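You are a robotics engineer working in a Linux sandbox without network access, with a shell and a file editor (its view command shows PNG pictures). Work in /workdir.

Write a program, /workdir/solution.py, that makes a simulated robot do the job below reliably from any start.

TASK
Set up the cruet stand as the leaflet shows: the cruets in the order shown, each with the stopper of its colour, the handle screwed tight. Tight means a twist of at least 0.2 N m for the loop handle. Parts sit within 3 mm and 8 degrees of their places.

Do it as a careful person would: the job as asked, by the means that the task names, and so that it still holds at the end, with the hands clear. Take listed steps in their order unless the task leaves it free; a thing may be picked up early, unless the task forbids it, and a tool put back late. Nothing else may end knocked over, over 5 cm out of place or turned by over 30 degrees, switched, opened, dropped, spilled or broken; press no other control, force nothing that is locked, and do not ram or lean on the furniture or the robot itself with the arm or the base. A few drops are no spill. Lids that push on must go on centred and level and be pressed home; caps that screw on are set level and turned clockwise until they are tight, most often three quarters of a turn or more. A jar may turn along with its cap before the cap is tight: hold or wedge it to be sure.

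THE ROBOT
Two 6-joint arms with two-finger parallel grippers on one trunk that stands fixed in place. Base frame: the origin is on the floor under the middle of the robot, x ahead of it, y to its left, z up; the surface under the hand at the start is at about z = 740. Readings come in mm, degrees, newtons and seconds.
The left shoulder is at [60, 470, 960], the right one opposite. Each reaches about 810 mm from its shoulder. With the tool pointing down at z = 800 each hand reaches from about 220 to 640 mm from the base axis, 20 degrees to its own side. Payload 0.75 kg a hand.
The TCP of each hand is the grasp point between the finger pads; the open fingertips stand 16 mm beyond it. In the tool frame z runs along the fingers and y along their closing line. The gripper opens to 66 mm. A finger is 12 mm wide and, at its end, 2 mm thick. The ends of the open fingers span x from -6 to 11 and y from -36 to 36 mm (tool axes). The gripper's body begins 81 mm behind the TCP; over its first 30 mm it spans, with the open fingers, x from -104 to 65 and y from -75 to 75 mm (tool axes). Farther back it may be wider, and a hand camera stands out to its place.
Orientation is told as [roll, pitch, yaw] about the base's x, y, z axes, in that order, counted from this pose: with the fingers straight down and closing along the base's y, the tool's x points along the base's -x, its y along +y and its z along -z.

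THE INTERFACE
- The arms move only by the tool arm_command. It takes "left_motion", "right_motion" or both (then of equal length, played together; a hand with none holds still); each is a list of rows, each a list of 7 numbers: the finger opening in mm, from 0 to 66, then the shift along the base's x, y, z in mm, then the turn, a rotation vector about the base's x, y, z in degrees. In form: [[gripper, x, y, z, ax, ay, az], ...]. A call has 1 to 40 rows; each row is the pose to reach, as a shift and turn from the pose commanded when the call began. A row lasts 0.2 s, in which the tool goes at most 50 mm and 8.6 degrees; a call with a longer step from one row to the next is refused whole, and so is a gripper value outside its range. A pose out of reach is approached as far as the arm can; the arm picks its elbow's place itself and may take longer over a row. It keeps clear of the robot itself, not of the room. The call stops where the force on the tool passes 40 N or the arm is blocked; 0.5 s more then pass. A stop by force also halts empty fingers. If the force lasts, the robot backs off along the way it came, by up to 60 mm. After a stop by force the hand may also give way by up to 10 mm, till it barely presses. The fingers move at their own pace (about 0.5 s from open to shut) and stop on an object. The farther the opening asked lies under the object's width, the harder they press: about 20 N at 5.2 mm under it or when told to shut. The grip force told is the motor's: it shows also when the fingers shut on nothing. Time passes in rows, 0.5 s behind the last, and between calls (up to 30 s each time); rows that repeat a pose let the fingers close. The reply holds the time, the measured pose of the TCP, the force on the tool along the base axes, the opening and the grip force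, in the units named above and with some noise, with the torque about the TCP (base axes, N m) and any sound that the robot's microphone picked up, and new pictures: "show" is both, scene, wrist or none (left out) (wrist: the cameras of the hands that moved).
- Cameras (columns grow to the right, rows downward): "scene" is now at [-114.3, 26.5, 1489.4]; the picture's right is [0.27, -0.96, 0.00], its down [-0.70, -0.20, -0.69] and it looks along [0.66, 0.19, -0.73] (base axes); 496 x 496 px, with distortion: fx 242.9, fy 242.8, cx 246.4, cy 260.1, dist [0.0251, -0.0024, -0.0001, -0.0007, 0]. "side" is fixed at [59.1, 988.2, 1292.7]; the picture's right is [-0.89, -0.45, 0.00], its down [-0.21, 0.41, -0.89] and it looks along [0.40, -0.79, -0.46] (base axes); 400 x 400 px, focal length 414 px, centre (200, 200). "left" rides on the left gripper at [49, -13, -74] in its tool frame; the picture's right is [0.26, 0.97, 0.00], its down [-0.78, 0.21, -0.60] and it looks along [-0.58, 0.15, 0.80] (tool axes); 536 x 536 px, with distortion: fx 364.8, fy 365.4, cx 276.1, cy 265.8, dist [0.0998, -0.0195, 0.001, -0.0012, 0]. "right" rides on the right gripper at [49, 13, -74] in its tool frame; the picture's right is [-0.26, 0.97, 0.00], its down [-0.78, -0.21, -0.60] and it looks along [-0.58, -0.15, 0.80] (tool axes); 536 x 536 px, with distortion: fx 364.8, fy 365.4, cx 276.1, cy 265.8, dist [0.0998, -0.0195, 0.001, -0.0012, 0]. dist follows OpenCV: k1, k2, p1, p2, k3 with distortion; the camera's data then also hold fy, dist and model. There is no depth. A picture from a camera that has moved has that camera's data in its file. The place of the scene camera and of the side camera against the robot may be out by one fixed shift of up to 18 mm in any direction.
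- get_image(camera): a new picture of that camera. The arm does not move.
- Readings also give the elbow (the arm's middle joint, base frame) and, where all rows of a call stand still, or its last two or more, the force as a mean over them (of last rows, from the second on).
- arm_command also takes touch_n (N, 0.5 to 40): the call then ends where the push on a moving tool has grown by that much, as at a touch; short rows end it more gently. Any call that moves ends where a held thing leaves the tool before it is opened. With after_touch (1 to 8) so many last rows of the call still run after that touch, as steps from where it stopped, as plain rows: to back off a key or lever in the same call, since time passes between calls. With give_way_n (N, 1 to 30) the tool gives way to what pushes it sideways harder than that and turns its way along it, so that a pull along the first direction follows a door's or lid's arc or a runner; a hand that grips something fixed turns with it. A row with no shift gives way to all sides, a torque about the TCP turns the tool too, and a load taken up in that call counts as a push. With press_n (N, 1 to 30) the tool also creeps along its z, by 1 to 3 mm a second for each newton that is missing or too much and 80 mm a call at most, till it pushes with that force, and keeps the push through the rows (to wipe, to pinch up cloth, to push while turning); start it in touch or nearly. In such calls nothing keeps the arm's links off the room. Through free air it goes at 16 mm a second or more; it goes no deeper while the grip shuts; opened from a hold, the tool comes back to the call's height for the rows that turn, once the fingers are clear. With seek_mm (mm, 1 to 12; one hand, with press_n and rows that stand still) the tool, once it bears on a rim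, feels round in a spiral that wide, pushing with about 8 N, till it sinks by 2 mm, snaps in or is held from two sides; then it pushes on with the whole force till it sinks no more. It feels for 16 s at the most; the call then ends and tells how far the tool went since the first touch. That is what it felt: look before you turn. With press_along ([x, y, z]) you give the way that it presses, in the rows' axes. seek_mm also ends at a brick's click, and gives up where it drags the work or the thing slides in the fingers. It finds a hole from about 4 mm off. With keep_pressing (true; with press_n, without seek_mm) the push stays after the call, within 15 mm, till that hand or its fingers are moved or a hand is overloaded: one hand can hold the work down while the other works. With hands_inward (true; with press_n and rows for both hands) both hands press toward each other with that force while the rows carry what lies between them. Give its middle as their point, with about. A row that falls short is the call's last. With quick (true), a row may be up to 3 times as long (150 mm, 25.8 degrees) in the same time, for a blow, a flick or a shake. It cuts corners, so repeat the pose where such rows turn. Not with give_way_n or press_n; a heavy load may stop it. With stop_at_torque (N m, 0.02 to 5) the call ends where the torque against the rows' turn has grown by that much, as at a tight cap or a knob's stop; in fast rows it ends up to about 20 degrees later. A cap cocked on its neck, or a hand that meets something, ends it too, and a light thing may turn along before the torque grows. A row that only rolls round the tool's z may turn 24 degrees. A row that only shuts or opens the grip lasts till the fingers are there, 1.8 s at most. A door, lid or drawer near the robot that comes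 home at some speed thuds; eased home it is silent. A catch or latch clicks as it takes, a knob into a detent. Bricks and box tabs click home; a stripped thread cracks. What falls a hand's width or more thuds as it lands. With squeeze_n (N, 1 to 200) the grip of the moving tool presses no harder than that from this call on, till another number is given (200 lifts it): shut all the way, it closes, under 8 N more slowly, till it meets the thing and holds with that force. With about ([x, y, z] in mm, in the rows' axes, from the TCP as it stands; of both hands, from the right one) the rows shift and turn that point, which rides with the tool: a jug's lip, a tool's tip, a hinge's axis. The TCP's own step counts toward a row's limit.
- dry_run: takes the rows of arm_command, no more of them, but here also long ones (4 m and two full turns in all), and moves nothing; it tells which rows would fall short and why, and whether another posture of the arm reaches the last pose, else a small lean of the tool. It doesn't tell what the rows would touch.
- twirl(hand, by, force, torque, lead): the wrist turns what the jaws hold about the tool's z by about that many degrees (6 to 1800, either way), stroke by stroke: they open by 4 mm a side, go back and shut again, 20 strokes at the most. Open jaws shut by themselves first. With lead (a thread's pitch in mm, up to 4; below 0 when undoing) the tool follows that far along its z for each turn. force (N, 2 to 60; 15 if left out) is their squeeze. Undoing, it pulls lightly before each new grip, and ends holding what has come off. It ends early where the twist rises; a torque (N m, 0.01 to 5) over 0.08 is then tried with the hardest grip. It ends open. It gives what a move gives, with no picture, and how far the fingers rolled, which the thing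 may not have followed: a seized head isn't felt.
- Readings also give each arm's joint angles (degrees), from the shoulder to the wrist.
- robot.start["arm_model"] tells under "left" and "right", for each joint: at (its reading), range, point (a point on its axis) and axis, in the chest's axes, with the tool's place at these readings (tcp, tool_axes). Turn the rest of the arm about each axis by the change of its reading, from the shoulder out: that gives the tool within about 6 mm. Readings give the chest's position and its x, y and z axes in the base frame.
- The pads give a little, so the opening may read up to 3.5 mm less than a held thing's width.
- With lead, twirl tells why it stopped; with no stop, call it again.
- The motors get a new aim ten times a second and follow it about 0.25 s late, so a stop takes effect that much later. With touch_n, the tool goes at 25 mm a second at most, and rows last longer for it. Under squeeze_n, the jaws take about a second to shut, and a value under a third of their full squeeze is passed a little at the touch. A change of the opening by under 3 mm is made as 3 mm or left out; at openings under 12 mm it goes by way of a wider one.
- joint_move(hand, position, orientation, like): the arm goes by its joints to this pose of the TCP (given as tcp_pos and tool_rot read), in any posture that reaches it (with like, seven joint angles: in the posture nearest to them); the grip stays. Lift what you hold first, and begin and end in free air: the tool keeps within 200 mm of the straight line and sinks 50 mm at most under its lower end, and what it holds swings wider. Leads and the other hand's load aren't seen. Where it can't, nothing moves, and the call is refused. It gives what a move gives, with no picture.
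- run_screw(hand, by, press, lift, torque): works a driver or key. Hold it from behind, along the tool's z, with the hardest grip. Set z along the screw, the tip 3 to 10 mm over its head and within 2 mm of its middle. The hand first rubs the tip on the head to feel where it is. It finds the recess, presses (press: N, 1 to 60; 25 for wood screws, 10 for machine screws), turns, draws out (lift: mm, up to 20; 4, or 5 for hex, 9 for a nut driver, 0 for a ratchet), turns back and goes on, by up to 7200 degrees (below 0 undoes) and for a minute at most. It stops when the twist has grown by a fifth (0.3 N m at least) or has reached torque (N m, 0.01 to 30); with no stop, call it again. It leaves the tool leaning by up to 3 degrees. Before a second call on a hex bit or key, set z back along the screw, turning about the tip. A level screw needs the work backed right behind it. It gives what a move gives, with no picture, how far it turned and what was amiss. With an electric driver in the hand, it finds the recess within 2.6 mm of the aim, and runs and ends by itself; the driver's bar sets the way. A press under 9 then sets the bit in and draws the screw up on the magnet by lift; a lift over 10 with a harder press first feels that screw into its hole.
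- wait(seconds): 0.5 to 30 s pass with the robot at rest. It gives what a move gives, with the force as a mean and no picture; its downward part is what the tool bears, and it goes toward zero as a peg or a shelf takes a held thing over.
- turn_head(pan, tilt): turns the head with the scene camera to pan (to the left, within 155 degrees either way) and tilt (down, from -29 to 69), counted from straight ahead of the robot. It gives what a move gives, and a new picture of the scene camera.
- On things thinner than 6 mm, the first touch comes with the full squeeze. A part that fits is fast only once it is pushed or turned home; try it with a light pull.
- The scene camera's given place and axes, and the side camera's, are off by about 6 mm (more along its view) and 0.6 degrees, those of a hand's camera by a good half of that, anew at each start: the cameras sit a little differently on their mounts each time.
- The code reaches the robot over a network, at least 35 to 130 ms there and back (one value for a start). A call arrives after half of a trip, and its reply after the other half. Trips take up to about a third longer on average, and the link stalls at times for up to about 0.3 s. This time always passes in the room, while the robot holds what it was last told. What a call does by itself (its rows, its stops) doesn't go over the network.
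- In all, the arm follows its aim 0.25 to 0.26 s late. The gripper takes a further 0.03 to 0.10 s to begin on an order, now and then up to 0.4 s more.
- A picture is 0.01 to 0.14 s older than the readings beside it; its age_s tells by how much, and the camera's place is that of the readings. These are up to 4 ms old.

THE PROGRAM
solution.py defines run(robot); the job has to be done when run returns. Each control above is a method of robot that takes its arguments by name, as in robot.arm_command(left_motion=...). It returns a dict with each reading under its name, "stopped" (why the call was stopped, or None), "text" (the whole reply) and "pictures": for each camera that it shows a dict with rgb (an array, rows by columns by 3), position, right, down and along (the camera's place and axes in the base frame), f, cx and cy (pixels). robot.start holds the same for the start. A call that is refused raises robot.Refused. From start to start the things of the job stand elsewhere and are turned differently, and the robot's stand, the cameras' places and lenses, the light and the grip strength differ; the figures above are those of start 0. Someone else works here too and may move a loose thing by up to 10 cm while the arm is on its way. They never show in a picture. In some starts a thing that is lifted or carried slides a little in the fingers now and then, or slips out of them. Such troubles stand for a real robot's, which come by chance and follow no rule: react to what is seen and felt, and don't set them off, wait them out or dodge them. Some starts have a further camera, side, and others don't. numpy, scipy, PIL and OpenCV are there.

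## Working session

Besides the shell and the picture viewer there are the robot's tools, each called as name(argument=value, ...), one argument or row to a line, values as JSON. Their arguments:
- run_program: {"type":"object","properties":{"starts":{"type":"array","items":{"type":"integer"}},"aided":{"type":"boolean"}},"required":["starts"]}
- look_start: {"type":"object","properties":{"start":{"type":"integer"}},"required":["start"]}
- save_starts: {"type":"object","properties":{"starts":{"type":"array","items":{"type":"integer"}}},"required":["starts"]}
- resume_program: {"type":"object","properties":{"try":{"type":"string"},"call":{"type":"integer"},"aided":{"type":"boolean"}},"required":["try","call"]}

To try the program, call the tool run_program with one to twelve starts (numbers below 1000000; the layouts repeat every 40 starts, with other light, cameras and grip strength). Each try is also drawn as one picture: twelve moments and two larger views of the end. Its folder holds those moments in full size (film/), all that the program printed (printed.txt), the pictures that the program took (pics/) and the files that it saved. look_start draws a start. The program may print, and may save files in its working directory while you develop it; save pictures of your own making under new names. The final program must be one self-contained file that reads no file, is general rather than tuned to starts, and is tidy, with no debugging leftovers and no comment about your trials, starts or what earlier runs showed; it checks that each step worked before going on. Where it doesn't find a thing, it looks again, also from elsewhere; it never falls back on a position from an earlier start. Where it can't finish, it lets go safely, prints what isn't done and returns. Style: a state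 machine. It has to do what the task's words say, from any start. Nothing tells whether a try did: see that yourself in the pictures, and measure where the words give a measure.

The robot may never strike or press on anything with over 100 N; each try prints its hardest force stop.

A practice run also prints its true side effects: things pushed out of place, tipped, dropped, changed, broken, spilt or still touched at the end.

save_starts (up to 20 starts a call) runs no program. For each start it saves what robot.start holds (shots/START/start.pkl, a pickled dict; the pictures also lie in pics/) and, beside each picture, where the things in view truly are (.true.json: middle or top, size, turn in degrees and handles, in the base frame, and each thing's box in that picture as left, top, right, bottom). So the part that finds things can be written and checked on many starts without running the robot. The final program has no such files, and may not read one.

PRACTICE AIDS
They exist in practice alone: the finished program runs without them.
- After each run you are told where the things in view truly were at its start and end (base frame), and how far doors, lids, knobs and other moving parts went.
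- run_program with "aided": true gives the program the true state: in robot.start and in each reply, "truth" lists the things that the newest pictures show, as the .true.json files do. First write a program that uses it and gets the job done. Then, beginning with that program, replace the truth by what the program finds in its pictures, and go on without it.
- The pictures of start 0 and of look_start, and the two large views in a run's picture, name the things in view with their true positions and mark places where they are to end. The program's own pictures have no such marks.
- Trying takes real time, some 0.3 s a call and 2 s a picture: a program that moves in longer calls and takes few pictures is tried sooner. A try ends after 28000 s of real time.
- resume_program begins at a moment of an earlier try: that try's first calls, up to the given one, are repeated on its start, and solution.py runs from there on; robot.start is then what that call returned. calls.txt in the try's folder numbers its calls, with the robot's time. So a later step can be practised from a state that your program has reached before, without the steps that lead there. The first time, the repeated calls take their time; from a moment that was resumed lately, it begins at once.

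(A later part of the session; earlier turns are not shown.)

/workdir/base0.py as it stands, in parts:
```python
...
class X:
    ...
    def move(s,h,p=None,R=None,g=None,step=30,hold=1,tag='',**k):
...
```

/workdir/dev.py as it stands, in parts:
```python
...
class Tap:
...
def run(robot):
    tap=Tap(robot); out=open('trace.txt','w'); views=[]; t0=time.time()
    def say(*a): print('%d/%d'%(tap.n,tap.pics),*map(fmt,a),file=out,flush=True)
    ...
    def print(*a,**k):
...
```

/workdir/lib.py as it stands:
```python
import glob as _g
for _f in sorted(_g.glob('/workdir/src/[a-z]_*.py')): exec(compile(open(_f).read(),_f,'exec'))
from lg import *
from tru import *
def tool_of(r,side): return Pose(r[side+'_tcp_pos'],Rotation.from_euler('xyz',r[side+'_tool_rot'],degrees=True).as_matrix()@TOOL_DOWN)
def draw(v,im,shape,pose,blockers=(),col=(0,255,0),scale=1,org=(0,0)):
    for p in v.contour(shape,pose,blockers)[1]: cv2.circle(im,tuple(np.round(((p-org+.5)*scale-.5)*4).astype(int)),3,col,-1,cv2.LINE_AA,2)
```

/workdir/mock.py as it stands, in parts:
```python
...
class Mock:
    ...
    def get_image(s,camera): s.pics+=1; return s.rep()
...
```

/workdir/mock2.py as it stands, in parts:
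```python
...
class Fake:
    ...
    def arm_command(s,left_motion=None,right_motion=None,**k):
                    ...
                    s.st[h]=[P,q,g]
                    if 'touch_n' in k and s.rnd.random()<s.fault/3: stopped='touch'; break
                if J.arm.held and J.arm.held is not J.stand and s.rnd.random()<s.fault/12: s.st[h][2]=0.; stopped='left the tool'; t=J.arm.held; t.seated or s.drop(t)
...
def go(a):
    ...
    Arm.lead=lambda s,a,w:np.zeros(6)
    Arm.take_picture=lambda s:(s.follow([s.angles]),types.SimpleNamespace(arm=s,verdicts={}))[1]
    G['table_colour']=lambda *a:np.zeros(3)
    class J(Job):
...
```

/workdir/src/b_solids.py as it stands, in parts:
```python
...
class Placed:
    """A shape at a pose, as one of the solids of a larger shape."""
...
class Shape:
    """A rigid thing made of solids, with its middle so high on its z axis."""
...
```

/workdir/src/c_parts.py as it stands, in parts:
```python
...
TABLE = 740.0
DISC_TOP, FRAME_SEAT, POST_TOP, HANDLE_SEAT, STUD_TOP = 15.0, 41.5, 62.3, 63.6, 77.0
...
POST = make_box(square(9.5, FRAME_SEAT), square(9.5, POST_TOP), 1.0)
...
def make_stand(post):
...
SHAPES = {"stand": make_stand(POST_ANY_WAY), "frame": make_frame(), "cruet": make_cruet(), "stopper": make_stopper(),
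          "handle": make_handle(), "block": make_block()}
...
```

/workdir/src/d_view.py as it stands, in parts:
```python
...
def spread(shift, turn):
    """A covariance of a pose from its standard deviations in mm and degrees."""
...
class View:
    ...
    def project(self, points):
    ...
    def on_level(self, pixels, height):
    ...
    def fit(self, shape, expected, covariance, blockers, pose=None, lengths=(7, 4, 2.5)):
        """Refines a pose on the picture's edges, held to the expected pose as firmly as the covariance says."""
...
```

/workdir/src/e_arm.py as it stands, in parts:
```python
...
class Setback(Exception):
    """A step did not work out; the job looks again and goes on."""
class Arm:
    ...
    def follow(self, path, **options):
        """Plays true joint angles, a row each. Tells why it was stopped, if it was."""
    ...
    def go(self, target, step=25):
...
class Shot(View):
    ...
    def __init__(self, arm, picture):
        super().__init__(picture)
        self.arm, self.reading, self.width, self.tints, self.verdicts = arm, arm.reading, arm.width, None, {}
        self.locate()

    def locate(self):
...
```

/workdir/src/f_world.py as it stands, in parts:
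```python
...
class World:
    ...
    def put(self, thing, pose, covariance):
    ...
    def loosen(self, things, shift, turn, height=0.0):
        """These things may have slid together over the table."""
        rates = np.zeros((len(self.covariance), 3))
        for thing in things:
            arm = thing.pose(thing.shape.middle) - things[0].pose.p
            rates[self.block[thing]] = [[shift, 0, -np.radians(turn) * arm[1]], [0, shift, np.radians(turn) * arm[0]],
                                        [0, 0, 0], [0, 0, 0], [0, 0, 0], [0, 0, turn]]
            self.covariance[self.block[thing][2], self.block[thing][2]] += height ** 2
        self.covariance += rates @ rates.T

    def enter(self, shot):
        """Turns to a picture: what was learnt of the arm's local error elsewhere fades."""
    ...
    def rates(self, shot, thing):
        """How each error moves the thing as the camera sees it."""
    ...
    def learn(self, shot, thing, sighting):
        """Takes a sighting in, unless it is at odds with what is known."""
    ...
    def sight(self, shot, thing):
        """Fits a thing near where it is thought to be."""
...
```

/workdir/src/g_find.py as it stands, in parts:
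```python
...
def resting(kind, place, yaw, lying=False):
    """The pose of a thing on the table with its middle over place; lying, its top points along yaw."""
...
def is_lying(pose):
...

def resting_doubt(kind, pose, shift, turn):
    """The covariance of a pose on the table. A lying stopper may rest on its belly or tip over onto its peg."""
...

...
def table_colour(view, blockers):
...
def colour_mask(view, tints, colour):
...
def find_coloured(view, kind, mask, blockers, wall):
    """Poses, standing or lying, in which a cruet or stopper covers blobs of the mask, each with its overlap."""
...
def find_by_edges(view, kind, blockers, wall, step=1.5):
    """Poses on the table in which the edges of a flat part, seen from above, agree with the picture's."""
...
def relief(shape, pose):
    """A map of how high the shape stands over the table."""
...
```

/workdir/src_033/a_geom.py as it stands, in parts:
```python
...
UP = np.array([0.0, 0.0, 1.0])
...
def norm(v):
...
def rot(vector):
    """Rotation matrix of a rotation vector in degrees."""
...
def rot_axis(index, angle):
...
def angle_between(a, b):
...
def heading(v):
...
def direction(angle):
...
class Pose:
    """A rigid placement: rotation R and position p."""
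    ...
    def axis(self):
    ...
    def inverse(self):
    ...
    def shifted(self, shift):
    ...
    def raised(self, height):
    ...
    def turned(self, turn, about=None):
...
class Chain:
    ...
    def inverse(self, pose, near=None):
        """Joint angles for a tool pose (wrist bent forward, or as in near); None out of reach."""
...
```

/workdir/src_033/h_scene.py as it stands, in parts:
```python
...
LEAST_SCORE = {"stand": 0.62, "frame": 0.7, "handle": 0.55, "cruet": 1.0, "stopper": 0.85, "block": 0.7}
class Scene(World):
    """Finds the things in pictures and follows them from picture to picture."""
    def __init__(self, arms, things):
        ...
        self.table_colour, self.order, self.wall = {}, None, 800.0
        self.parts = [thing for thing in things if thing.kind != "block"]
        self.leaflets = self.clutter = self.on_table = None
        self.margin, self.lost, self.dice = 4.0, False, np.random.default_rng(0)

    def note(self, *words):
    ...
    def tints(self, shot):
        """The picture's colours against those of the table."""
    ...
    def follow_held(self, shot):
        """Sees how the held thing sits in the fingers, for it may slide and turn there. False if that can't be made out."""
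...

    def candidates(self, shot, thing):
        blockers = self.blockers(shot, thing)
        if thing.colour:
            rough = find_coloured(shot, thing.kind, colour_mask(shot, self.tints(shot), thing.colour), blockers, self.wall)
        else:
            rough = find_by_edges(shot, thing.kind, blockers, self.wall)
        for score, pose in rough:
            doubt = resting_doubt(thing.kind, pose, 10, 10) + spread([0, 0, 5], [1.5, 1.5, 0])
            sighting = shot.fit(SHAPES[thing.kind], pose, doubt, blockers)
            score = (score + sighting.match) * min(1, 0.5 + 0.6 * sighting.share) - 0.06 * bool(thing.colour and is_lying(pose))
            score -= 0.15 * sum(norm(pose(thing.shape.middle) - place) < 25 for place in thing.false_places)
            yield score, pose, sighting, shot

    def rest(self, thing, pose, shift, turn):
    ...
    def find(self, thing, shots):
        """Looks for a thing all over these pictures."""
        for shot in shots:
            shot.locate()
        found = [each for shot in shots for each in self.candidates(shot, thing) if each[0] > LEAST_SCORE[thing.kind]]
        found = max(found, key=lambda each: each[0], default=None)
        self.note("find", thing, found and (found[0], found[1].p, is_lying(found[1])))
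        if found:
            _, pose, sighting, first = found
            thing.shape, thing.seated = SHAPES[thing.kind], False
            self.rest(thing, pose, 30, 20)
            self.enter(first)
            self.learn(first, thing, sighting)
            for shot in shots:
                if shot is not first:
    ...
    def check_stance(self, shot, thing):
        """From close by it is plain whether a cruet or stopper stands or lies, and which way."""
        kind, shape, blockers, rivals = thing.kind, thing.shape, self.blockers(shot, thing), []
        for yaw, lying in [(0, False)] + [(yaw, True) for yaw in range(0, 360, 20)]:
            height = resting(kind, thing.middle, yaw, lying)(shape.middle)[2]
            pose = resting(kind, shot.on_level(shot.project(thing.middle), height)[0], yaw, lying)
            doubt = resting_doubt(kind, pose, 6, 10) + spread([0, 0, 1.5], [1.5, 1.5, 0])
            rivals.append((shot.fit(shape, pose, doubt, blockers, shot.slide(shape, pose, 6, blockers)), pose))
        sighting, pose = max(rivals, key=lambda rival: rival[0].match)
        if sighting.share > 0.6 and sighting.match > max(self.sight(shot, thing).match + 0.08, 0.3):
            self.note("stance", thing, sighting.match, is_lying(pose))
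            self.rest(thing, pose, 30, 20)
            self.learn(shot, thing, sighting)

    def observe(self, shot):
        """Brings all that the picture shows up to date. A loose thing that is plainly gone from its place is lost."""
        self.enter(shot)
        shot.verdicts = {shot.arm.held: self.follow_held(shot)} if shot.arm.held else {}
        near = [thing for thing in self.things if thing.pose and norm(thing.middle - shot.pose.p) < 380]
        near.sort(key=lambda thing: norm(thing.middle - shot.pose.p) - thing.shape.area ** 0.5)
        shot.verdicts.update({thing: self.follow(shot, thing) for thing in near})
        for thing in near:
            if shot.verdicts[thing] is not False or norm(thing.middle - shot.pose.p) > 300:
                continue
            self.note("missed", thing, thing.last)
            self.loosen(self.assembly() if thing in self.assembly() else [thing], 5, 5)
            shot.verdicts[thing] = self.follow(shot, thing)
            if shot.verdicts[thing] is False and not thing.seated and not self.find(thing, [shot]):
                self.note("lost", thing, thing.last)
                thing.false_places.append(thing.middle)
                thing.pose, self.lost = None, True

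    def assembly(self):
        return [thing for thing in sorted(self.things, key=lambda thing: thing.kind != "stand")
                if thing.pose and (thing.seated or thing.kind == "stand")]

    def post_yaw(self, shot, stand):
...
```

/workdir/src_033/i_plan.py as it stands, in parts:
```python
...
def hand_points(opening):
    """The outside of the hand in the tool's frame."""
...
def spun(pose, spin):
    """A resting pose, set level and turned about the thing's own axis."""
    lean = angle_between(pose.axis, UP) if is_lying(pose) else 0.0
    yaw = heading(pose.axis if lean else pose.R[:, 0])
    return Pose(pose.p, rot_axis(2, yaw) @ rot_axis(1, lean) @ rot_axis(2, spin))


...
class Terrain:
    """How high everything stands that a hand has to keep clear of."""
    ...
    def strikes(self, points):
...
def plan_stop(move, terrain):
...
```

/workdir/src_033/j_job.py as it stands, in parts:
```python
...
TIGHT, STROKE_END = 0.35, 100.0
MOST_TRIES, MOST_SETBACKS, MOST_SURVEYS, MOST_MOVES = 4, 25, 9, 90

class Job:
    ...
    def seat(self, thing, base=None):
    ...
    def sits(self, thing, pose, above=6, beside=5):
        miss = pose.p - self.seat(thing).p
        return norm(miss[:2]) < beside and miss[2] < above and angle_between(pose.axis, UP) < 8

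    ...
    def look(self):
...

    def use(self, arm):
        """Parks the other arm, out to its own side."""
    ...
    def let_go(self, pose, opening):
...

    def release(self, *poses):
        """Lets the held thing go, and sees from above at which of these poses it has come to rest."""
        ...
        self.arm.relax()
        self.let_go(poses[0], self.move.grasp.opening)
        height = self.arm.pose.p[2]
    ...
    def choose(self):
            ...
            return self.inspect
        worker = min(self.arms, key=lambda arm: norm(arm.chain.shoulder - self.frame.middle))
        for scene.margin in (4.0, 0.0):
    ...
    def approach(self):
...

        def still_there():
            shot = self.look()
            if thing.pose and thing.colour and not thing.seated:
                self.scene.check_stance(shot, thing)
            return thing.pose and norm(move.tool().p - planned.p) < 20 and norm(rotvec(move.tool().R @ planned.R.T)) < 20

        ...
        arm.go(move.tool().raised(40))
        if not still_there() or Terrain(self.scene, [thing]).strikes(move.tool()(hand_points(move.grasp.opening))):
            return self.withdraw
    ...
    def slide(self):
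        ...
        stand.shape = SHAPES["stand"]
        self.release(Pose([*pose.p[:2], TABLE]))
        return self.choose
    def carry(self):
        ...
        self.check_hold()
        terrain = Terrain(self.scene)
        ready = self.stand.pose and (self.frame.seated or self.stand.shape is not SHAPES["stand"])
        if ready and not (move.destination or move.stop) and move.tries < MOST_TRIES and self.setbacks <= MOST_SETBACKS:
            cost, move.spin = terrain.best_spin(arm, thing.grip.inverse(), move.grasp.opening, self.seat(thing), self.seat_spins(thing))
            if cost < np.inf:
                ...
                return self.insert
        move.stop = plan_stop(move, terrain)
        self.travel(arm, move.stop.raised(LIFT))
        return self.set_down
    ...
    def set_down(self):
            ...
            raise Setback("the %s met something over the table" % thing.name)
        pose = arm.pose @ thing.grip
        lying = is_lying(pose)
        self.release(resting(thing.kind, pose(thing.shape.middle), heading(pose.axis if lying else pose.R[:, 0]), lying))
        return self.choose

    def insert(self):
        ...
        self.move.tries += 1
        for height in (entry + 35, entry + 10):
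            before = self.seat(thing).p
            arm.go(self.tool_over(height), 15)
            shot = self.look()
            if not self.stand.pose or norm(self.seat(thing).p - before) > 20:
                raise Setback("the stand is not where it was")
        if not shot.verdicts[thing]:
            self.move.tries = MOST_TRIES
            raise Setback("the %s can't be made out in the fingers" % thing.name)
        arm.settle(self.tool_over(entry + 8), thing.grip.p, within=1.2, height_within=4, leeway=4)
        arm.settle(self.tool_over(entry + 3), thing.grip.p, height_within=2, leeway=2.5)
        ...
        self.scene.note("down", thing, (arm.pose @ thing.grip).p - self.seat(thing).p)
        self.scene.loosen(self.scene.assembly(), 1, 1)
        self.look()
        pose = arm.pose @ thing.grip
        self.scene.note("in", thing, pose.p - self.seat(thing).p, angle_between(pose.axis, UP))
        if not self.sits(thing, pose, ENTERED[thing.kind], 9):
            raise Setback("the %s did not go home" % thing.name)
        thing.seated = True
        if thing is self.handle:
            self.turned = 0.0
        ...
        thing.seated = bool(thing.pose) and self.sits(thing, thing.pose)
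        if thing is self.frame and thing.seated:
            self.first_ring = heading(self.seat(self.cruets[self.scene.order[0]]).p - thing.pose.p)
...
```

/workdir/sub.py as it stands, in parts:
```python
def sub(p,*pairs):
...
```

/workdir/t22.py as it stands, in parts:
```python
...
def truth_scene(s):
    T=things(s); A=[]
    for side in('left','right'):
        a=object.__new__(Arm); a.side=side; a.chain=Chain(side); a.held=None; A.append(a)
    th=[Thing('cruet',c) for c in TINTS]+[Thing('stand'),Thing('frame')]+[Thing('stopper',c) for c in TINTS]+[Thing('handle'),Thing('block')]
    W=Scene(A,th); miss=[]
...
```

```bash
cd /workdir && python3 - <<'E'
from sub import sub
sub('src/h_scene.py',
('''        self.parts = [thing for thing in things if thing.kind != "block"]
''','''        self.parts = [thing for thing in things if thing.kind != "block"]
        self.stand, self.load = next(thing for thing in things if thing.kind == "stand"), {}
'''),
('''    def candidates(self, shot, thing):
        blockers = self.blockers(shot, thing)
        if thing.colour:
            rough = find_coloured(shot, thing.kind, colour_mask(shot, self.tints(shot), thing.colour), blockers, self.wall)
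        else:
            rough = find_by_edges(shot, thing.kind, blockers, self.wall)
        for score, pose in rough:
            doubt = resting_doubt(thing.kind, pose, 10, 10) + spread([0, 0, 5], [1.5, 1.5, 0])
            sighting = shot.fit(SHAPES[thing.kind], pose, doubt, blockers)
''','''    def candidates(self, shot, thing, load):
        shape, blockers = SHAPES[thing.kind], self.blockers(shot, thing, *load)
        if thing.colour:
            rough = find_coloured(shot, thing.kind, colour_mask(shot, self.tints(shot), thing.colour), blockers, self.wall)
        else:
            rough = find_by_edges(shot, thing.kind, blockers, self.wall)
        if load:
            shape = Shape([Placed(each.shape, pose) for each, pose in load.items()], shape.middle[2])
            rough = [(score, pose.turned(rot_axis(2, yaw))) for score, pose in rough for yaw in range(-30, 31, 10)]
        for score, pose in rough:
            doubt = resting_doubt(thing.kind, pose, 10, 10) + spread([0, 0, 5], [1.5, 1.5, 0])
            sighting = shot.fit(shape, pose, doubt, blockers)
'''),
('''        """Looks for a thing all over these pictures."""
        for shot in shots:
            shot.locate()
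        found = [each for shot in shots for each in self.candidates(shot, thing) if each[0] > LEAST_SCORE[thing.kind]]
        found = max(found, key=lambda each: each[0], default=None)
''','''        """Looks for a thing all over these pictures; for the stand, together with what was on it."""
        load = self.load if thing is self.stand and self.load_count() else {}
        for shot in shots:
            shot.locate()
        found = [each for shot in shots for each in self.candidates(shot, thing, load) if each[0] > LEAST_SCORE[thing.kind]]
        found = max(found, key=lambda each: each[0], default=None)
'''.replace("self.load_count()","len(self.load) > 1")),
('''            thing.shape, thing.seated = SHAPES[thing.kind], False
            self.rest(thing, pose, 30, 20)
            self.enter(first)
            self.learn(first, thing, sighting)
''','''            thing.shape, thing.seated = thing.shape if load else SHAPES[thing.kind], False
            self.rest(thing, pose, 30, 20)
            self.enter(first)
            self.learn(first, thing, sighting)
            base = thing.pose
            for each, place in load.items():
                self.rest(each, base @ place, 1, 1)
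            self.loosen(list(load), 4, 4)
'''),
('''    def observe(self, shot):
        """Brings all that the picture shows up to date. A loose thing that is plainly gone from its place is lost."""
        self.enter(shot)
        shot.verdicts = {shot.arm.held: self.follow_held(shot)} if shot.arm.held else {}
        near = [thing for thing in self.things if thing.pose and norm(thing.middle - shot.pose.p) < 380]
        near.sort(key=lambda thing: norm(thing.middle - shot.pose.p) - thing.shape.area ** 0.5)
        shot.verdicts.update({thing: self.follow(shot, thing) for thing in near})
        for thing in near:
            if shot.verdicts[thing] is not False or norm(thing.middle - shot.pose.p) > 300:
                continue
            self.note("missed", thing, thing.last)
            self.loosen(self.assembly() if thing in self.assembly() else [thing], 5, 5)
            shot.verdicts[thing] = self.follow(shot, thing)
            if shot.verdicts[thing] is False and not thing.seated and not self.find(thing, [shot]):
                self.note("lost", thing, thing.last)
                thing.false_places.append(thing.middle)
                thing.pose, self.lost = None, True
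''','''    def check_stand(self, shot):
        """Whether the picture shows the stand, with all that is on it, at its place. If it is plainly gone, it is sought."""
        stand = self.stand
        if not stand.pose or norm(stand.middle - shot.pose.p) > 300:
            return False
        base = Pose(stand.pose.p)
        load = {thing: base.inverse() @ thing.pose for thing in self.assembly()}
        whole = Shape([Placed(thing.shape, pose) for thing, pose in load.items()], stand.shape.middle[2])
        doubt, blockers = self.doubt(shot, stand) + spread([3, 3, 1], [0.5, 0.5, 3]), self.blockers(shot, *load)
        sighting = shot.fit(whole, base, doubt, blockers, shot.slide(whole, base, 10, blockers))
        if sighting.count > 100 and sighting.match < 0.2:
            self.note("missed all", sighting.match, sighting.count)
            self.load = load
            self.seek(shot, stand)
        return sighting.count > 100 and sighting.match > 0.3

    def seek(self, shot, thing):
        """Finds a thing that is gone from its place elsewhere in the picture, or gives it up as lost."""
        if not self.find(thing, [shot]):
            self.note("lost", thing)
            thing.false_places.append(thing.middle)
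            thing.pose, self.lost = None, True

    def observe(self, shot):
        """Brings all that the picture shows up to date."""
        self.enter(shot)
        shot.verdicts = {shot.arm.held: self.follow_held(shot)} if shot.arm.held else {}
        shot.shows_stand = self.check_stand(shot)
        near = [thing for thing in self.things if thing.pose and norm(thing.middle - shot.pose.p) < 380]
        near.sort(key=lambda thing: norm(thing.middle - shot.pose.p) - thing.shape.area ** 0.5)
        shot.verdicts.update({thing: self.follow(shot, thing) for thing in near})
        for thing in near:
            if shot.verdicts[thing] is not False or norm(thing.middle - shot.pose.p) > 300:
                continue
            self.note("missed", thing, thing.last)
            group = self.assembly() if thing in self.assembly() else []
            self.loosen(group or [thing], 5, 5)
            shot.verdicts[thing] = self.follow(shot, thing)
            if shot.verdicts[thing] is False and not group:
                self.seek(shot, thing)
'''),
('''        return [thing for thing in sorted(self.things, key=lambda thing: thing.kind != "stand")
                if thing.pose and (thing.seated or thing.kind == "stand")]
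''','''        """The stand and all that sits on it."""
        return [thing for thing in [self.stand] + [thing for thing in self.parts if thing.seated] if thing.pose]
'''),
('''        """From close by it is plain whether a cruet or stopper stands or lies, and which way."""
        kind, shape, blockers, rivals = thing.kind, thing.shape, self.blockers(shot, thing), []
        for yaw, lying in [(0, False)] + [(yaw, True) for yaw in range(0, 360, 20)]:
            height = resting(kind, thing.middle, yaw, lying)(shape.middle)[2]
            pose = resting(kind, shot.on_level(shot.project(thing.middle), height)[0], yaw, lying)
            doubt = resting_doubt(kind, pose, 6, 10) + spread([0, 0, 1.5], [1.5, 1.5, 0])
            rivals.append((shot.fit(shape, pose, doubt, blockers, shot.slide(shape, pose, 6, blockers)), pose))
        sighting, pose = max(rivals, key=lambda rival: rival[0].match)
        if sighting.share > 0.6 and sighting.match > max(self.sight(shot, thing).match + 0.08, 0.3):
            self.note("stance", thing, sighting.match, is_lying(pose))
            self.rest(thing, pose, 30, 20)
            self.learn(shot, thing, sighting)
''','''        """From close by it is plain whether a loose thing stands, lies or leans on something, and which way."""
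        kind, shape, blockers, rivals = thing.kind, thing.shape, self.blockers(shot, thing), []
        for pose, leaning in self.stances(shot, thing):
            loose = spread([0, 0, 5], [5, 5, 0]) * leaning
            doubt = resting_doubt(kind, pose, 6, 10) + spread([0, 0, 1.5], [1.5, 1.5, 0]) + loose
            sighting = shot.fit(shape, pose, doubt, blockers, shot.slide(shape, pose, 6, blockers))
            rivals.append((sighting.match - 0.04 * leaning, sighting, pose, loose))
        match, sighting, pose, loose = max(rivals, key=lambda rival: rival[0], default=(0, None, None, None))
        if match > max(self.sight(shot, thing).match + 0.08, 0.3) and sighting.share > 0.45 + 0.15 * bool(thing.colour):
            self.note("stance", thing, sighting.match, angle_between(pose.axis, UP), pose.p)
            self.put(thing, pose, resting_doubt(kind, pose, 30, 20) + loose)
            self.learn(shot, thing, sighting)

    def stances(self, shot, thing):
        """Poses along the line of sight that a thing may have, and whether it leans on a neighbour in each."""
        def on_sight_line(pose):
            middle = pose(thing.shape.middle)
            return pose.shifted(shot.on_level(shot.project(thing.middle), middle[2])[0] - middle)

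        if thing.colour:
            for yaw, lying in [(0, False)] + [(yaw, True) for yaw in range(0, 360, 20)]:
                yield on_sight_line(resting(thing.kind, thing.middle, yaw, lying)), False
        footprint = ndimage.binary_dilation(relief(thing.shape, thing.pose) > 0, iterations=2)
        if any(relief(other.shape, other.pose)[footprint].any() for other in self.things if other.pose and other is not thing):
            points = np.concatenate(thing.shape.pieces)
            for bearing, lean in [(0, 0), *itertools.product(range(0, 360, 45), (10, 20))]:
                pose = spun(thing.pose, 0, level=True).turned(rot(lean * direction(bearing)))
                yield on_sight_line(pose.raised(TABLE + DISC_TOP * (lean == 0) - pose(points)[:, 2].min())), True
'''))
sub('src/f_world.py',('''        for thing in things:
            arm = thing.pose(thing.shape.middle) - things[0].pose.p
            rates[self.block[thing]] = [[shift, 0, -np.radians(turn) * arm[1]], [0, shift, np.radians(turn) * arm[0]],
                                        [0, 0, 0], [0, 0, 0], [0, 0, 0], [0, 0, turn]]
''','''        for thing in things:
            x, y, _ = np.radians(turn) * (thing.middle - things[0].pose.p)
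            rates[self.block[thing][[0, 1, 5]]] = [[shift, 0, -y], [0, shift, x], [0, 0, turn]]
'''))
sub('src/e_arm.py',('''        self.arm, self.reading, self.width, self.tints, self.verdicts = arm, arm.reading, arm.width, None, {}
''','''        self.arm, self.reading, self.width = arm, arm.reading, arm.width
        self.tints, self.verdicts, self.shows_stand = None, {}, False
'''))
E
grep -n "spun(" src/i_plan.py src/j_job.py | cut -c1-200
```

```text
src/i_plan.py:76:def spun(pose, spin):
src/i_plan.py:145:        return min((self.tool_cost(arm, spun(pose, spin) @ grip, opening), spin) for spin in options)
src/i_plan.py:166:        return spun(self.thing.pose, self.spin) @ self.grasp.pose
src/i_plan.py:214:        tools = [(spun(stop, spin) @ hold, 3 * is_lying(stop)) for stop in stops for spin in spins(thing.kind, stop)]
src/i_plan.py:262:        tools = [Pose(point, spun(stand.pose, spin).R) @ grasp.pose for point in way[[0, 4, 8, -1]]]
src/j_job.py:51:            return Pose([*stand([0, 0, POST_TOP + 8])[:2], floor + height], spun(stand, 0).R)
src/j_job.py:161:        costs = {spin: terrain.tool_cost(self.arm, spun(self.stand.pose, spin) @ over, 66) for spin in ANY_SPIN}
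src/j_job.py:165:            yield spun(self.stand.pose, spin) @ over
src/j_job.py:329:        held = spun(thing.pose, self.move.spin)
src/j_job.py:391:        return spun(self.seat(thing), self.move.spin).raised(height) @ thing.grip.inverse()
src/j_job.py:455:        home = spun(Pose(self.seat(thing).p, pose.R), 0)
src/j_job.py:488:        self.let_go(spun(pose, 0), 62)
src/j_job.py:492:        move.spin = min((0, 180), key=lambda spin: norm(rotvec((spun(handle.pose, spin) @ move.grasp.pose).R @ arm.pose.R.T)))
src/j_job.py:515:        self.release(spun(Pose(self.seat(handle).p, pose.R), 0))
src/j_job.py:538:            self.let_go(spun(arm.pose @ thing.grip, 0), self.move.grasp.opening)
```

```bash
cd /workdir && python3 - <<'E'
from sub import sub
sub('src/g_find.py',('''def resting_doubt(''','''def at_rest(kind, pose):
    """The pose on the table that is nearest to this one."""
    lying = is_lying(pose)
    return resting(kind, pose(SHAPES[kind].middle), heading(pose.axis if lying else pose.R[:, 0]), lying)


def upright(pose):
    return Pose(pose.p, rot_axis(2, heading(pose.R[:, 0])))


def resting_doubt('''))
sub('src/h_scene.py',("pose = spun(thing.pose, 0, level=True).turned(","pose = at_rest(thing.kind, thing.pose).turned("))
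sub('src/i_plan.py',('''    """A resting pose, set level and turned about the thing's own axis."""
    lean = angle_between(pose.axis, UP) if is_lying(pose) else 0.0
    yaw = heading(pose.axis if lean else pose.R[:, 0])
    return Pose(pose.p, rot_axis(2, yaw) @ rot_axis(1, lean) @ rot_axis(2, spin))
''','''    """A resting pose, set level unless it plainly leans, and turned about the thing's own axis."""
    lean = angle_between(pose.axis, UP)
    if is_lying(pose):
        pose = Pose(pose.p, rot_axis(2, heading(pose.axis)) @ rot_axis(1, lean))
    return (upright(pose) if lean < 6 else pose) @ Pose(R=rot_axis(2, spin))
'''))
sub('src/j_job.py',
("floor + height], spun(stand, 0).R)","floor + height], upright(stand).R)"),
("home = spun(Pose(self.seat(thing).p, pose.R), 0)\n        self.release(*([home, pose] if self.height_left() > 6 else [home]))\n        thing.seated = bool(thing.pose) and self.sits(thing, thing.pose)",
 "home = upright(Pose(self.seat(thing).p, pose.R))\n        self.release([home, pose] if self.height_left() > 6 else [home], self.move.grasp.opening)\n        thing.seated = not self.stand.pose or self.sits(thing, thing.pose)"),
("if thing is self.frame and thing.seated:","if thing is self.frame and thing.seated and self.stand.pose:"),
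("self.let_go(spun(pose, 0), 62)","self.let_go(upright(pose), 62)"),
("self.release(spun(Pose(self.seat(handle).p, pose.R), 0))","self.release([upright(Pose(self.seat(handle).p, pose.R))], self.move.grasp.opening)"),
("self.let_go(spun(arm.pose @ thing.grip, 0),","self.let_go(upright(arm.pose @ thing.grip),"),
("self.release(Pose([*pose.p[:2], TABLE]))","self.release([Pose([*pose.p[:2], TABLE])], self.move.grasp.opening)"),
("def release(self, *poses):","def release(self, poses, opening):"),
("self.let_go(poses[0], self.move.grasp.opening)","self.let_go(poses[0], opening)"),
('''        pose = arm.pose @ thing.grip
        lying = is_lying(pose)
        self.release(resting(thing.kind, pose(thing.shape.middle), heading(pose.axis if lying else pose.R[:, 0]), lying))
''','''        terrain = Terrain(self.scene)
        opening = next((wide for wide in (66, 54) if not terrain.strikes(arm.pose(hand_points(wide + 8)))), 0)
        self.release([at_rest(thing.kind, arm.pose @ thing.grip)], max(opening, move.grasp.opening))
'''),
('''            if thing.pose and thing.colour and not thing.seated:
''','''            if thing.pose and thing is not self.stand and not thing.seated:
'''),
('''        return norm(miss[:2]) < beside and miss[2] < above and''','''        return norm(miss[:2]) < beside and -4.5 < miss[2] < above and'''),
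('''        for height in (entry + 35, entry + 10):
            before = self.seat(thing).p
            arm.go(self.tool_over(height), 15)
            shot = self.look()
            if not self.stand.pose or norm(self.seat(thing).p - before) > 20:
                raise Setback("the stand is not where it was")
        if not shot.verdicts[thing]:
            self.move.tries = MOST_TRIES
            raise Setback("the %s can't be made out in the fingers" % thing.name)
''','''        shots = []
        for height in (entry + 35, entry + 10):
            arm.go(self.tool_over(height), 15)
            shots.append(self.look_at_seat())
        if not shots[-1].verdicts[thing] or not (thing.colour or any(shot.shows_stand for shot in shots)):
            self.move.tries, self.scene.lost = MOST_TRIES, True
            raise Setback("the %s and its seat can't be made out" % thing.name)
'''),
('''        self.scene.loosen(self.scene.assembly(), 1, 1)
        self.look()
        pose = arm.pose @ thing.grip
''','''        self.scene.loosen(self.scene.assembly(), 1, 1)
        self.look_at_seat()
        pose = arm.pose @ thing.grip
'''),
('''        if not self.sits(thing, pose, ENTERED[thing.kind], 9):
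            raise''','''        if not self.sits(thing, pose, ENTERED[thing.kind], 9):
            if self.move.tries > 1 or self.height_left() < 0:
                self.move.tries, self.scene.lost = MOST_TRIES, True
            raise'''),
('''    def use(self, arm):''','''    def look_at_seat(self):
        before = self.stand.pose.p
        shot = self.look()
        if not self.stand.pose or norm(self.stand.pose.p - before) > 20:
            raise Setback("the stand is not where it was")
        return shot

    def use(self, arm):'''))
E
sed -n '/def insert/,/def turn_handle/p' src/j_job.py; grep -n "tries" src/j_job.py
```

```text
    def insert(self):
        """Lines the held part up with its seat by sight and lowers it until it is home."""
        arm, thing = self.arm, self.arm.held
        entry, depth = ENTRY[thing.kind], THREAD * (thing is self.handle)
        self.move.tries += 1
        shots = []
        for height in (entry + 35, entry + 10):
            arm.go(self.tool_over(height), 15)
            shots.append(self.look_at_seat())
        if not shots[-1].verdicts[thing] or not (thing.colour or any(shot.shows_stand for shot in shots)):
            self.move.tries, self.scene.lost = MOST_TRIES, True
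            raise Setback("the %s and its seat can't be made out" % thing.name)
        arm.settle(self.tool_over(entry + 8), thing.grip.p, within=1.2, height_within=4, leeway=4)
        arm.settle(self.tool_over(entry + 3), thing.grip.p, height_within=2, leeway=2.5)
        self.scene.note("entry", thing, (arm.pose @ thing.grip).p - self.seat(thing).p)
        self.press_down(lambda: arm.sinking(thing.grip.p, self.height_left() - entry + 8), lambda: self.height_left() < entry - 3)
        self.scene.note("entered", thing, (arm.pose @ thing.grip).p - self.seat(thing).p)
        if self.height_left() < entry - 2:
            self.press_down(lambda: arm.line(self.tool_over(depth - 6), 2.5), lambda: self.height_left() < depth + 2.5)
        self.scene.note("down", thing, (arm.pose @ thing.grip).p - self.seat(thing).p)
        self.scene.loosen(self.scene.assembly(), 1, 1)
        self.look_at_seat()
        pose = arm.pose @ thing.grip
        self.scene.note("in", thing, pose.p - self.seat(thing).p, angle_between(pose.axis, UP))
        if not self.sits(thing, pose, ENTERED[thing.kind], 9):
            if self.move.tries > 1 or self.height_left() < 0:
                self.move.tries, self.scene.lost = MOST_TRIES, True
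            raise Setback("the %s did not go home" % thing.name)
        thing.seated = True
        if thing is self.handle:
            self.turned = 0.0
            return self.screw
        home = upright(Pose(self.seat(thing).p, pose.R))
        self.release([home, pose] if self.height_left() > 6 else [home], self.move.grasp.opening)
        thing.seated = not self.stand.pose or self.sits(thing, thing.pose)
        if thing is self.frame and thing.seated and self.stand.pose:
            self.first_ring = heading(self.seat(self.cruets[self.scene.order[0]]).p - thing.pose.p)
        return self.choose

    def turn_handle(self, angle, step, **options):
379:        if ready and not (move.destination or move.stop) and move.tries < MOST_TRIES and self.setbacks <= MOST_SETBACKS:
407:        move.tries += 1
411:        if move.tries < 2 * MOST_TRIES and angle_between(axis, thing.grip.axis) > 4 and not move.grasp.skew:
434:        self.move.tries += 1
440:            self.move.tries, self.scene.lost = MOST_TRIES, True
455:            if self.move.tries > 1 or self.height_left() < 0:
456:                self.move.tries, self.scene.lost = MOST_TRIES, True
```

```bash
cd /workdir && python3 - <<'E'
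from sub import sub
sub('src/j_job.py',
("norm(miss[:2]) < beside and -4.5 < miss[2] < above and","norm(miss[:2]) < beside and miss[2] < above and"),
('''            self.move.tries, self.scene.lost = MOST_TRIES, True
            raise Setback("the %s and''','''            self.move.tries = MOST_TRIES
            raise Setback("the %s and'''),
('''        if not self.sits(thing, pose, ENTERED[thing.kind], 9):
            if self.move.tries > 1 or self.height_left() < 0:
                self.move.tries, self.scene.lost = MOST_TRIES, True
            raise''','''        if self.height_left() < -4.5:
            self.move.tries = MOST_TRIES
            raise Setback("the %s met no seat" % thing.name)
        if not self.sits(thing, pose, ENTERED[thing.kind], 9):
            raise'''),
('''        if thing is self.frame and thing.seated and self.stand.pose:
            self.first_ring = heading(self.seat(self.cruets[self.scene.order[0]]).p - thing.pose.p)
''',''),
('''        worker = min(self.arms,''','''        if self.frame.seated:
            self.first_ring = heading(self.seat(self.cruets[scene.order[0]]).p - self.frame.pose.p)
        worker = min(self.arms,'''),
('''        move.stop = plan_stop(move, terrain)
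''','''        self.scene.lost |= move.tries >= MOST_TRIES and not move.destination
        move.stop = plan_stop(move, terrain)
'''),
("MOST_TRIES, MOST_SETBACKS, MOST_SURVEYS, MOST_MOVES = 4, 25, 9, 90","MOST_TRIES, MOST_SETBACKS, MOST_SURVEYS, MOST_MOVES = 3, 25, 12, 90"),
('''        shots = []
        for height in (entry + 35, entry + 10):
            arm.go(self.tool_over(height), 15)
            shots.append(self.look_at_seat())
        if not shots[-1].verdicts[thing] or not (thing.colour or any(shot.shows_stand for shot in shots)):
''','''        confirmed = bool(thing.colour)  # a held cruet or stopper may hide the whole stand
        for height in (entry + 35, entry + 10):
            arm.go(self.tool_over(height), 15)
            shot = self.look_at_seat()
            confirmed |= shot.shows_stand
        if not (confirmed and shot.verdicts[thing]):
'''))
sub('mock2.py',("types.SimpleNamespace(arm=s,verdicts={})","types.SimpleNamespace(arm=s,verdicts={},shows_stand=True)"))
sub('dev.py',("    tap=Tap(robot); out=","    for side in('left','right'):\n        if side not in robot.start.get('pictures',{}): robot.start['pictures']=dict(robot.start.get('pictures',{}),**robot.get_image(camera=side)['pictures'])\n    tap=Tap(robot); out="))
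E
cat > t49.py <<'E'
# relocation of a moved assembly from survey views and from single close views
from vw import *
import sys,time
rng=np.random.default_rng(1)
for run,a,b in eval(sys.argv[1]):
    G=LOG(run); D=[d for d in G['views'] if a<=d['n']<=b]
    for trial in range(2):
        rb=[rebuild(G,d,D[-1]) for d in D]; sc,_,T=rb[-1]; shots=[r[1] for r in rb]
        for r in rb: sc.table_colour[r[1].arm]=r[0].table_colour[r[1].arm]
        st=T['stand']; st.shape=make_stand(POST); truth=st.pose.p.copy()
        sc=Scene([s.arm for s in shots],list(T.values())); sc.wall=G['maps'][3]
        for r in rb: sc.table_colour[r[1].arm]=r[0].table_colour[r[1].arm]
        sc.covariance*=.02
        for t in T.values(): sc.rest(t,t.pose,1.5,2); t.seated=t is not st and norm(t.pose.p[:2]-truth[:2])<60
        before={t:t.pose for t in sc.assembly()}
        shift=direction(rng.uniform(0,360))*rng.uniform(30,100); turn=rot_axis(2,rng.uniform(-20,20)*trial)
        for t in sc.assembly(): t.pose=t.pose.turned(turn,truth).shifted(shift)
        base=Pose(st.pose.p); sc.load={t:base.inverse()@t.pose for t in sc.assembly()}; st.pose=None
        per=[]
        for s in shots:
            c=[(x[0],norm(x[1].p-truth)) for x in sc.candidates(s,st,sc.load)]; per.append('%.2f/%d'%max(c) if c else '-')
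        t0=time.time(); ok=sc.find(st,shots)
        print(run,a,len(before),ok,ok and max(norm(t.pose.p-p.p) for t,p in before.items()).__round__(1),'%.0fs'%(time.time()-t0),*per)
E
grep -l survey runs/0[23]*/trace.txt | while read f; do echo $f $(grep -- "-- survey" $f | cut -d/ -f1 | tr '\n' ' '); done | awk 'NF>2'
```

```text
runs/022_start4/trace.txt 2 200
runs/022_start5/trace.txt 2 179
runs/027_start32/trace.txt 2 105 223 331 603
runs/027_start5/trace.txt 2 397
runs/027_start6/trace.txt 2 509 556 636
runs/027_start7/trace.txt 2 23 48 586 606 626 647 668 688 709
runs/031_start12/trace.txt 2 23
runs/031_start4/trace.txt 2 74
runs/031_start7/trace.txt 2 23
runs/031_start8/trace.txt 2 23 43 64 85 105 126 147 167 188
runs/032_start4/trace.txt 2 75
runs/032_start6/trace.txt 2 81 101 122 143 163 184 205 225 246
runs/032_start7/trace.txt 2 43 63
runs/032_start9/trace.txt 2 219
runs/033_start11/trace.txt 2 122
runs/033_start16/trace.txt 2 146 166 197 420 440 461 482 502 523
runs/033_start2/trace.txt 2 514
```

```bash
cd /workdir && (timeout 560 python3 t49.py "[('033_start2',515,535),('032_start9',220,240),('033_start11',123,143)]" > o1.txt 2>&1 & timeout 560 python3 t49.py "[('027_start32',332,352),('027_start5',398,418),('027_start6',510,530),('027_start32',604,624)]" >o2.txt 2>&1; wait); cat o1.txt o2.txt
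```

```text
033_start2 515 10 True 0.8 7s 0.57/0 0.61/1 0.77/0 0.37/0 0.14/247 0.12/341 0.15/606 0.20/603 0.21/621 0.17/611
033_start2 515 10 True 0.8 7s 0.57/0 0.61/1 0.77/0 0.37/0 0.14/247 0.11/341 0.14/606 0.22/603 0.20/621 0.17/611
032_start9 220 4 True 0.6 5s 0.79/0 0.52/10 0.68/0 0.30/11 0.17/371 0.22/429 0.13/446 0.20/683 0.22/683 0.25/685
032_start9 220 4 True 0.6 5s 0.79/0 0.53/10 0.68/0 0.32/11 0.17/371 0.21/429 0.12/446 0.21/683 0.22/683 0.25/685
033_start11 123 3 True 0.5 4s 0.95/0 0.58/0 0.87/0 0.20/525 0.11/416 0.13/472 0.18/525 0.20/524 0.23/538 0.18/529
033_start11 123 3 True 0.4 4s 0.95/0 0.58/0 0.87/0 0.20/525 0.11/416 0.12/472 0.17/525 0.20/524 0.25/538 0.17/529
027_start32 332 4 True 0.4 5s 0.89/0 0.80/0 0.63/0 0.11/333 0.11/228 0.42/0 0.31/13 0.15/318 0.17/609 0.21/604
027_start32 332 4 True 0.5 5s 0.89/0 0.80/0 0.63/0 0.11/333 0.11/228 0.42/0 0.31/13 0.14/318 0.16/609 0.21/604
027_start5 398 7 True 1.0 6s 0.71/1 0.61/1 0.31/12 0.17/555 0.14/301 0.16/362 0.07/461 0.14/376 0.18/617 0.16/636
027_start5 398 7 True 1.0 6s 0.71/1 0.61/1 0.31/12 0.17/555 0.14/301 0.16/362 0.08/461 0.15/376 0.18/617 0.16/636
027_start6 510 10 True 1.2 7s 0.64/1 0.58/0 0.52/0 0.12/493 0.11/373 0.10/214 0.15/537 0.18/544 0.20/544 0.20/560
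027_start6 510 10 True 1.2 7s 0.64/1 0.58/0 0.53/0 0.15/493 0.11/373 0.10/214 0.13/537 0.18/544 0.20/544 0.20/560
027_start32 604 9 True 1.0 6s 0.65/0 0.63/0 0.48/0 0.09/468 0.12/473 0.13/366 0.16/587 0.14/607 0.21/601 0.22/604
027_start32 604 9 True 0.9 6s 0.65/0 0.63/0 0.48/0 0.10/468 0.12/473 0.12/366 0.16/587 0.14/607 0.21/601 0.22/604
```

```bash
cd /workdir && python3 - <<'E'
from sub import sub
sub('src/h_scene.py',('''            score -= 0.15 * sum(norm(pose(thing.shape.middle) - place) < 25 for place in thing.false_places)
''','''            score += 0.15 * (bool(load) - sum(norm(pose(thing.shape.middle) - place) < 25 for place in thing.false_places))
'''))
E
cat > t50.py <<'E'
# stance check on logged approach views
from vw import *
import sys,re,time
for run,a,b in eval(sys.argv[1]):
    G=LOG(run); moves=[(int(l.split('/')[0]),re.search(r'MOVE (.*?) (left|right)',l)[1]) for l in open('runs/%s/trace.txt'%run) if 'MOVE' in l]
    tot=0
    for k,d in enumerate(G['views']):
        if not(a<=d['n']<=b) or d['tag']!='approach': continue
        name=[m for n,m in moves if n<=d['n']][-1]
        if name=='stand' or name not in d['poses']: continue
        sc,shot,T=rebuild(G,d); t=T[name]
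        if t.pose.p[2]>790 and run!='033_start16': continue
        if not any(l for _,l in sc.stances(shot,t)): continue
        notes=[]; sc.note=lambda *x:notes.append(x); m0=sc.sight(shot,t).match; t0=time.time(); sc.check_stance(shot,t); tot+=1
        tr=d['truth'].get({'frame':'ring frame','handle':'loop handle'}.get(name,name))
        if notes or run=='033_start16': print(run,d['n'],name,'m0 %.2f'%m0,notes and '%.2f'%notes[0][2],'est',t.middle.round(),round(angle_between(t.pose.axis,UP)),'true',np.round(tr['centre']),tr['tilt'],'%.1fs'%(time.time()-t0))
    print(run,'touching views',tot)
E
timeout 560 python3 t50.py "[('033_start16',190,420)]" > o1.txt 2>&1 &  timeout 560 python3 t50.py "[('033_start%d'%n,0,999) for n in (0,1,2,3,11,13,14,15,17)]+[('032_start%d'%n,0,999) for n in (4,5,7,8,9,10,12)]" >o2.txt 2>&1; wait; cat o1.txt o2.txt
```

```text
033_start16 190 frame m0 0.10 [] est [437. 119. 776.] 1 true [421. 119. 764.] 11 0.4s
033_start16 192 frame m0 0.15 [] est [437. 119. 776.] 1 true [421. 119. 764.] 11 0.5s
033_start16 219 frame m0 0.56 0.69 est [427. 120. 764.] 11 true [421. 119. 764.] 11 0.6s
033_start16 221 frame m0 0.45 0.67 est [427. 120. 762.] 11 true [421. 119. 764.] 11 0.6s
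033_start16 232 frame m0 0.48 0.65 est [427. 120. 763.] 11 true [422. 118. 764.] 11 0.6s
033_start16 234 frame m0 0.34 0.65 est [427. 121. 763.] 11 true [422. 118. 764.] 11 0.6s
033_start16 246 frame m0 0.41 0.64 est [428. 119. 763.] 11 true [423. 118. 764.] 11 0.5s
033_start16 248 frame m0 0.29 0.62 est [427. 120. 762.] 11 true [423. 118. 764.] 11 0.6s
033_start16 262 frame m0 0.48 0.65 est [428. 119. 763.] 11 true [423. 118. 764.] 11 0.6s
033_start16 264 frame m0 0.37 0.63 est [427. 118. 762.] 11 true [423. 118. 764.] 11 0.6s
033_start16 274 frame m0 0.44 0.65 est [428. 119. 763.] 11 true [423. 118. 764.] 11 0.5s
033_start16 276 frame m0 0.35 0.63 est [428. 120. 763.] 11 true [423. 118. 764.] 11 0.6s
033_start16 287 frame m0 0.43 0.65 est [428. 118. 763.] 11 true [424. 117. 764.] 11 0.6s
033_start16 289 frame m0 0.31 0.63 est [428. 119. 762.] 11 true [424. 117. 764.] 11 0.6s
033_start16 304 frame m0 0.03 [] est [429. 115. 751.] 1 true [445. 122. 764.] 13 0.5s
033_start16 306 frame m0 0.06 [] est [429. 115. 751.] 1 true [445. 122. 764.] 13 0.6s
033_start16 316 frame m0 0.03 [] est [429. 115. 751.] 1 true [445. 122. 764.] 13 0.5s
033_start16 318 frame m0 0.07 [] est [429. 115. 751.] 1 true [445. 122. 764.] 13 0.6s
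033_start16 328 frame m0 0.05 [] est [429. 115. 751.] 1 true [446. 121. 765.] 13 0.6s
033_start16 330 frame m0 0.03 [] est [429. 115. 751.] 1 true [446. 121. 765.] 13 0.6s
033_start16 340 frame m0 0.03 [] est [429. 115. 751.] 1 true [447. 120. 765.] 14 0.6s
033_start16 342 frame m0 0.04 [] est [429. 115. 751.] 1 true [447. 120. 765.] 14 0.6s
033_start16 352 frame m0 0.03 [] est [429. 115. 751.] 1 true [447. 120. 765.] 14 0.6s
033_start16 354 frame m0 0.06 [] est [429. 115. 751.] 1 true [447. 120. 765.] 14 0.6s
033_start16 365 frame m0 0.04 [] est [429. 115. 751.] 1 true [447. 120. 765.] 14 0.6s
033_start16 367 frame m0 0.03 [] est [429. 115. 751.] 1 true [447. 120. 765.] 14 0.6s
033_start16 381 frame m0 0.04 [] est [429. 115. 751.] 1 true [447. 120. 765.] 14 0.6s
033_start16 383 frame m0 -0.00 [] est [429. 115. 751.] 1 true [447. 120. 765.] 14 0.6s
033_start16 393 frame m0 0.05 [] est [429. 115. 751.] 1 true [447. 120. 765.] 14 0.5s
033_start16 395 frame m0 0.03 [] est [429. 115. 751.] 1 true [447. 120. 765.] 14 0.6s
033_start16 405 frame m0 0.00 [] est [429. 115. 751.] 1 true [448. 119. 765.] 14 0.4s
033_start16 407 frame m0 0.04 [] est [429. 115. 751.] 1 true [448. 119. 765.] 14 0.5s
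033_start16 417 frame m0 0.52 0.71 est [453. 119. 767.] 14 true [448. 119. 765.] 14 0.6s
033_start16 419 frame m0 0.45 0.66 est [452. 119. 763.] 14 true [448. 119. 765.] 14 0.6s
033_start16 touching views 34
033_start0 touching views 3
033_start1 touching views 3
033_start2 touching views 0
033_start3 touching views 0
033_start11 touching views 0
033_start13 touching views 0
033_start14 touching views 0
033_start15 touching views 0
033_start17 touching views 0
032_start4 touching views 0
032_start5 touching views 0
032_start7 touching views 0
032_start8 touching views 0
032_start9 touching views 0
032_start10 touching views 0
032_start12 touching views 0
```

```bash
cd /workdir && cat > t51.py <<'E'
from vw import *
import sys,re,time
out=[]
for run in eval(sys.argv[1]):
    G=LOG(run); moves=[(int(l.split('/')[0]),*re.search(r'MOVE (.*?) (left|right) (\S+)',l).group(1,3)) for l in open('runs/%s/trace.txt'%run) if 'MOVE' in l]
    R={}
    for k,d in enumerate(G['views']):
        if d['tag']!='approach': continue
        mv=[m for m in moves if m[0]<d['n']][-1]; name=mv[1]
        if name not in d['poses']: continue
        sc,shot,T=rebuild(G,d); t=T[name]; s=sc.sight(shot,t); v=sc.follow(shot,t)
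        R.setdefault(mv,[]).append((round(s.match,2),round(s.share,2),v))
    out+=[(run,k,v) for k,v in R.items()]
pickle.dump(out,open('t51_%s.pkl'%sys.argv[2],'wb'))
E
timeout 560 python3 t51.py "['033_start%d'%n for n in (0,1,2,3,11,13,14,15,17)]" a &  timeout 560 python3 t51.py "['032_start%d'%n for n in (4,5,7,8,9,10,12)]+['027_start6','027_start32']" b; wait; python3 - <<'E'
import pickle,numpy as np
O=pickle.load(open('t51_a.pkl','rb'))+pickle.load(open('t51_b.pkl','rb'))
print(len(O))
for o in O:
    if len(o[2])>1 and (not any(v[2] for v in o[2][:2]) or max(v[0] for v in o[2][:2])<.3): print(o)
print(sum(o[2][0][2] is None for o in O),sum(o[2][1][2] is None for o in O if len(o[2])>1),sum(o[2][2][2] is None for o in O if len(o[2])>2))
E
```

```text
292
('032_start12', (462, 'handle', '0'), [(0.23, np.float64(1.0), True), (0.29, np.float64(1.0), True), (0.35, np.float64(1.0), True)])
82 0 0
```

```bash
cd /workdir && python3 - <<'E'
from sub import sub
sub('src/h_scene.py',('''            self.put(thing, pose, resting_doubt(kind, pose, 30, 20) + loose)
            self.learn(shot, thing, sighting)
''','''            self.put(thing, pose, resting_doubt(kind, pose, 30, 20) + loose)
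            shot.verdicts[thing] = self.learn(shot, thing, sighting)
'''))
sub('src/j_job.py',('''        def still_there():
            shot = self.look()
            if thing.pose and thing is not self.stand and not thing.seated:
                self.scene.check_stance(shot, thing)
            return''','''        def still_there(for_sure=False):
            shot = self.look()
            if thing.pose and thing not in self.scene.assembly():
                self.scene.check_stance(shot, thing)
                if for_sure and not shot.verdicts.get(thing):
                    self.scene.seek(shot, thing)
            if for_sure and not shot.verdicts.get(thing):
                return False
            return'''),
("        if not still_there() or Terrain(self.scene, [thing]).strikes(","        if not still_there(for_sure=True) or Terrain(self.scene, [thing]).strikes("))
E
./build.sh dev.py && timeout 280 python3 mock2.py "[4,5]" 0 2>&1 | tail -5 && timeout 280 python3 mock2.py "[6,9]" 0.1 2>&1 | tail -8
```

```text
4 2104 91 10 ['insert: the frame met no seat', 'insert: the frame met no seat', 'insert: the frame met no seat', 'insert: the frame met no seat', 'insert: the frame met no seat', 'insert: the frame met no seat', 'insert: the frame met no seat', 'insert: the frame met no seat', 'insert: the frame met no seat', 'insert: the frame met no seat', 'Not done: the frame is not in its place; the blue cruet is not in its place; the yellow cruet is not in its place; the green cruet is not in its place; the pink cruet is not in its place; the blue sto']
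5 2106 91 10 ['insert: the frame met no seat', 'insert: the frame met no seat', 'insert: the frame met no seat', 'insert: the frame met no seat', 'insert: the frame met no seat', 'insert: the frame met no seat', 'insert: the frame met no seat', 'insert: the frame met no seat', 'insert: the frame met no seat', 'insert: the frame met no seat', 'Not done: the frame is not in its place; the blue cruet is not in its place; the yellow cruet is not in its place; the green cruet is not in its place; the pink cruet is not in its place; the blue sto']
6 801 40 26 ['Not done: the pink cruet is not in its place; the blue stopper is not in its place; the yellow stopper is not in its place; the green stopper is not in its place; the pink stopper is not in its place;']
9 916 44 26 ['Not done: the frame is not in its place; the blue cruet is not in its place; the yellow cruet is not in its place; the green cruet is not in its place; the pink cruet is not in its place; the blue sto']
```

```bash
cd /workdir && python3 - <<'E'
from sub import sub
sub('mock2.py',("                    if 'touch_n' in k and s.rnd","                    if 'touch_n' in k and J.name=='insert' and (P@J.arm.held.grip).p[2]<J.seat(J.arm.held).p[2]+.5: stopped='touch'; break\n                    if 'touch_n' in k and s.rnd"))
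E
timeout 280 python3 mock2.py "[4,5]" 0 2>&1 | tail -5 | cut -c1-300 && timeout 280 python3 mock2.py "[6,9]" 0.1 2>&1 | tail -8 | cut -c1-300
```

```text
4 420 15 0 ['The cruet stand is set up.']
5 510 19 0 ['The cruet stand is set up.']
/workdir/src/e_arm.py:75: UserWarning: Gimbal lock detected. Setting third angle to zero since it is not possible to uniquely determine all angles.
  self.read(self.robot.arm_command(**{self.side + "_motion": rows}, **options))
/workdir/src/e_arm.py:169: UserWarning: Gimbal lock detected. Setting third angle to zero since it is not possible to uniquely determine all angles.
  self.read(self.robot.joint_move(hand=self.side, position=position, orientation=turn, like=like))
6 725 36 20 ['The cruet stand is set up.']
9 672 32 15 ['The cruet stand is set up.']
```

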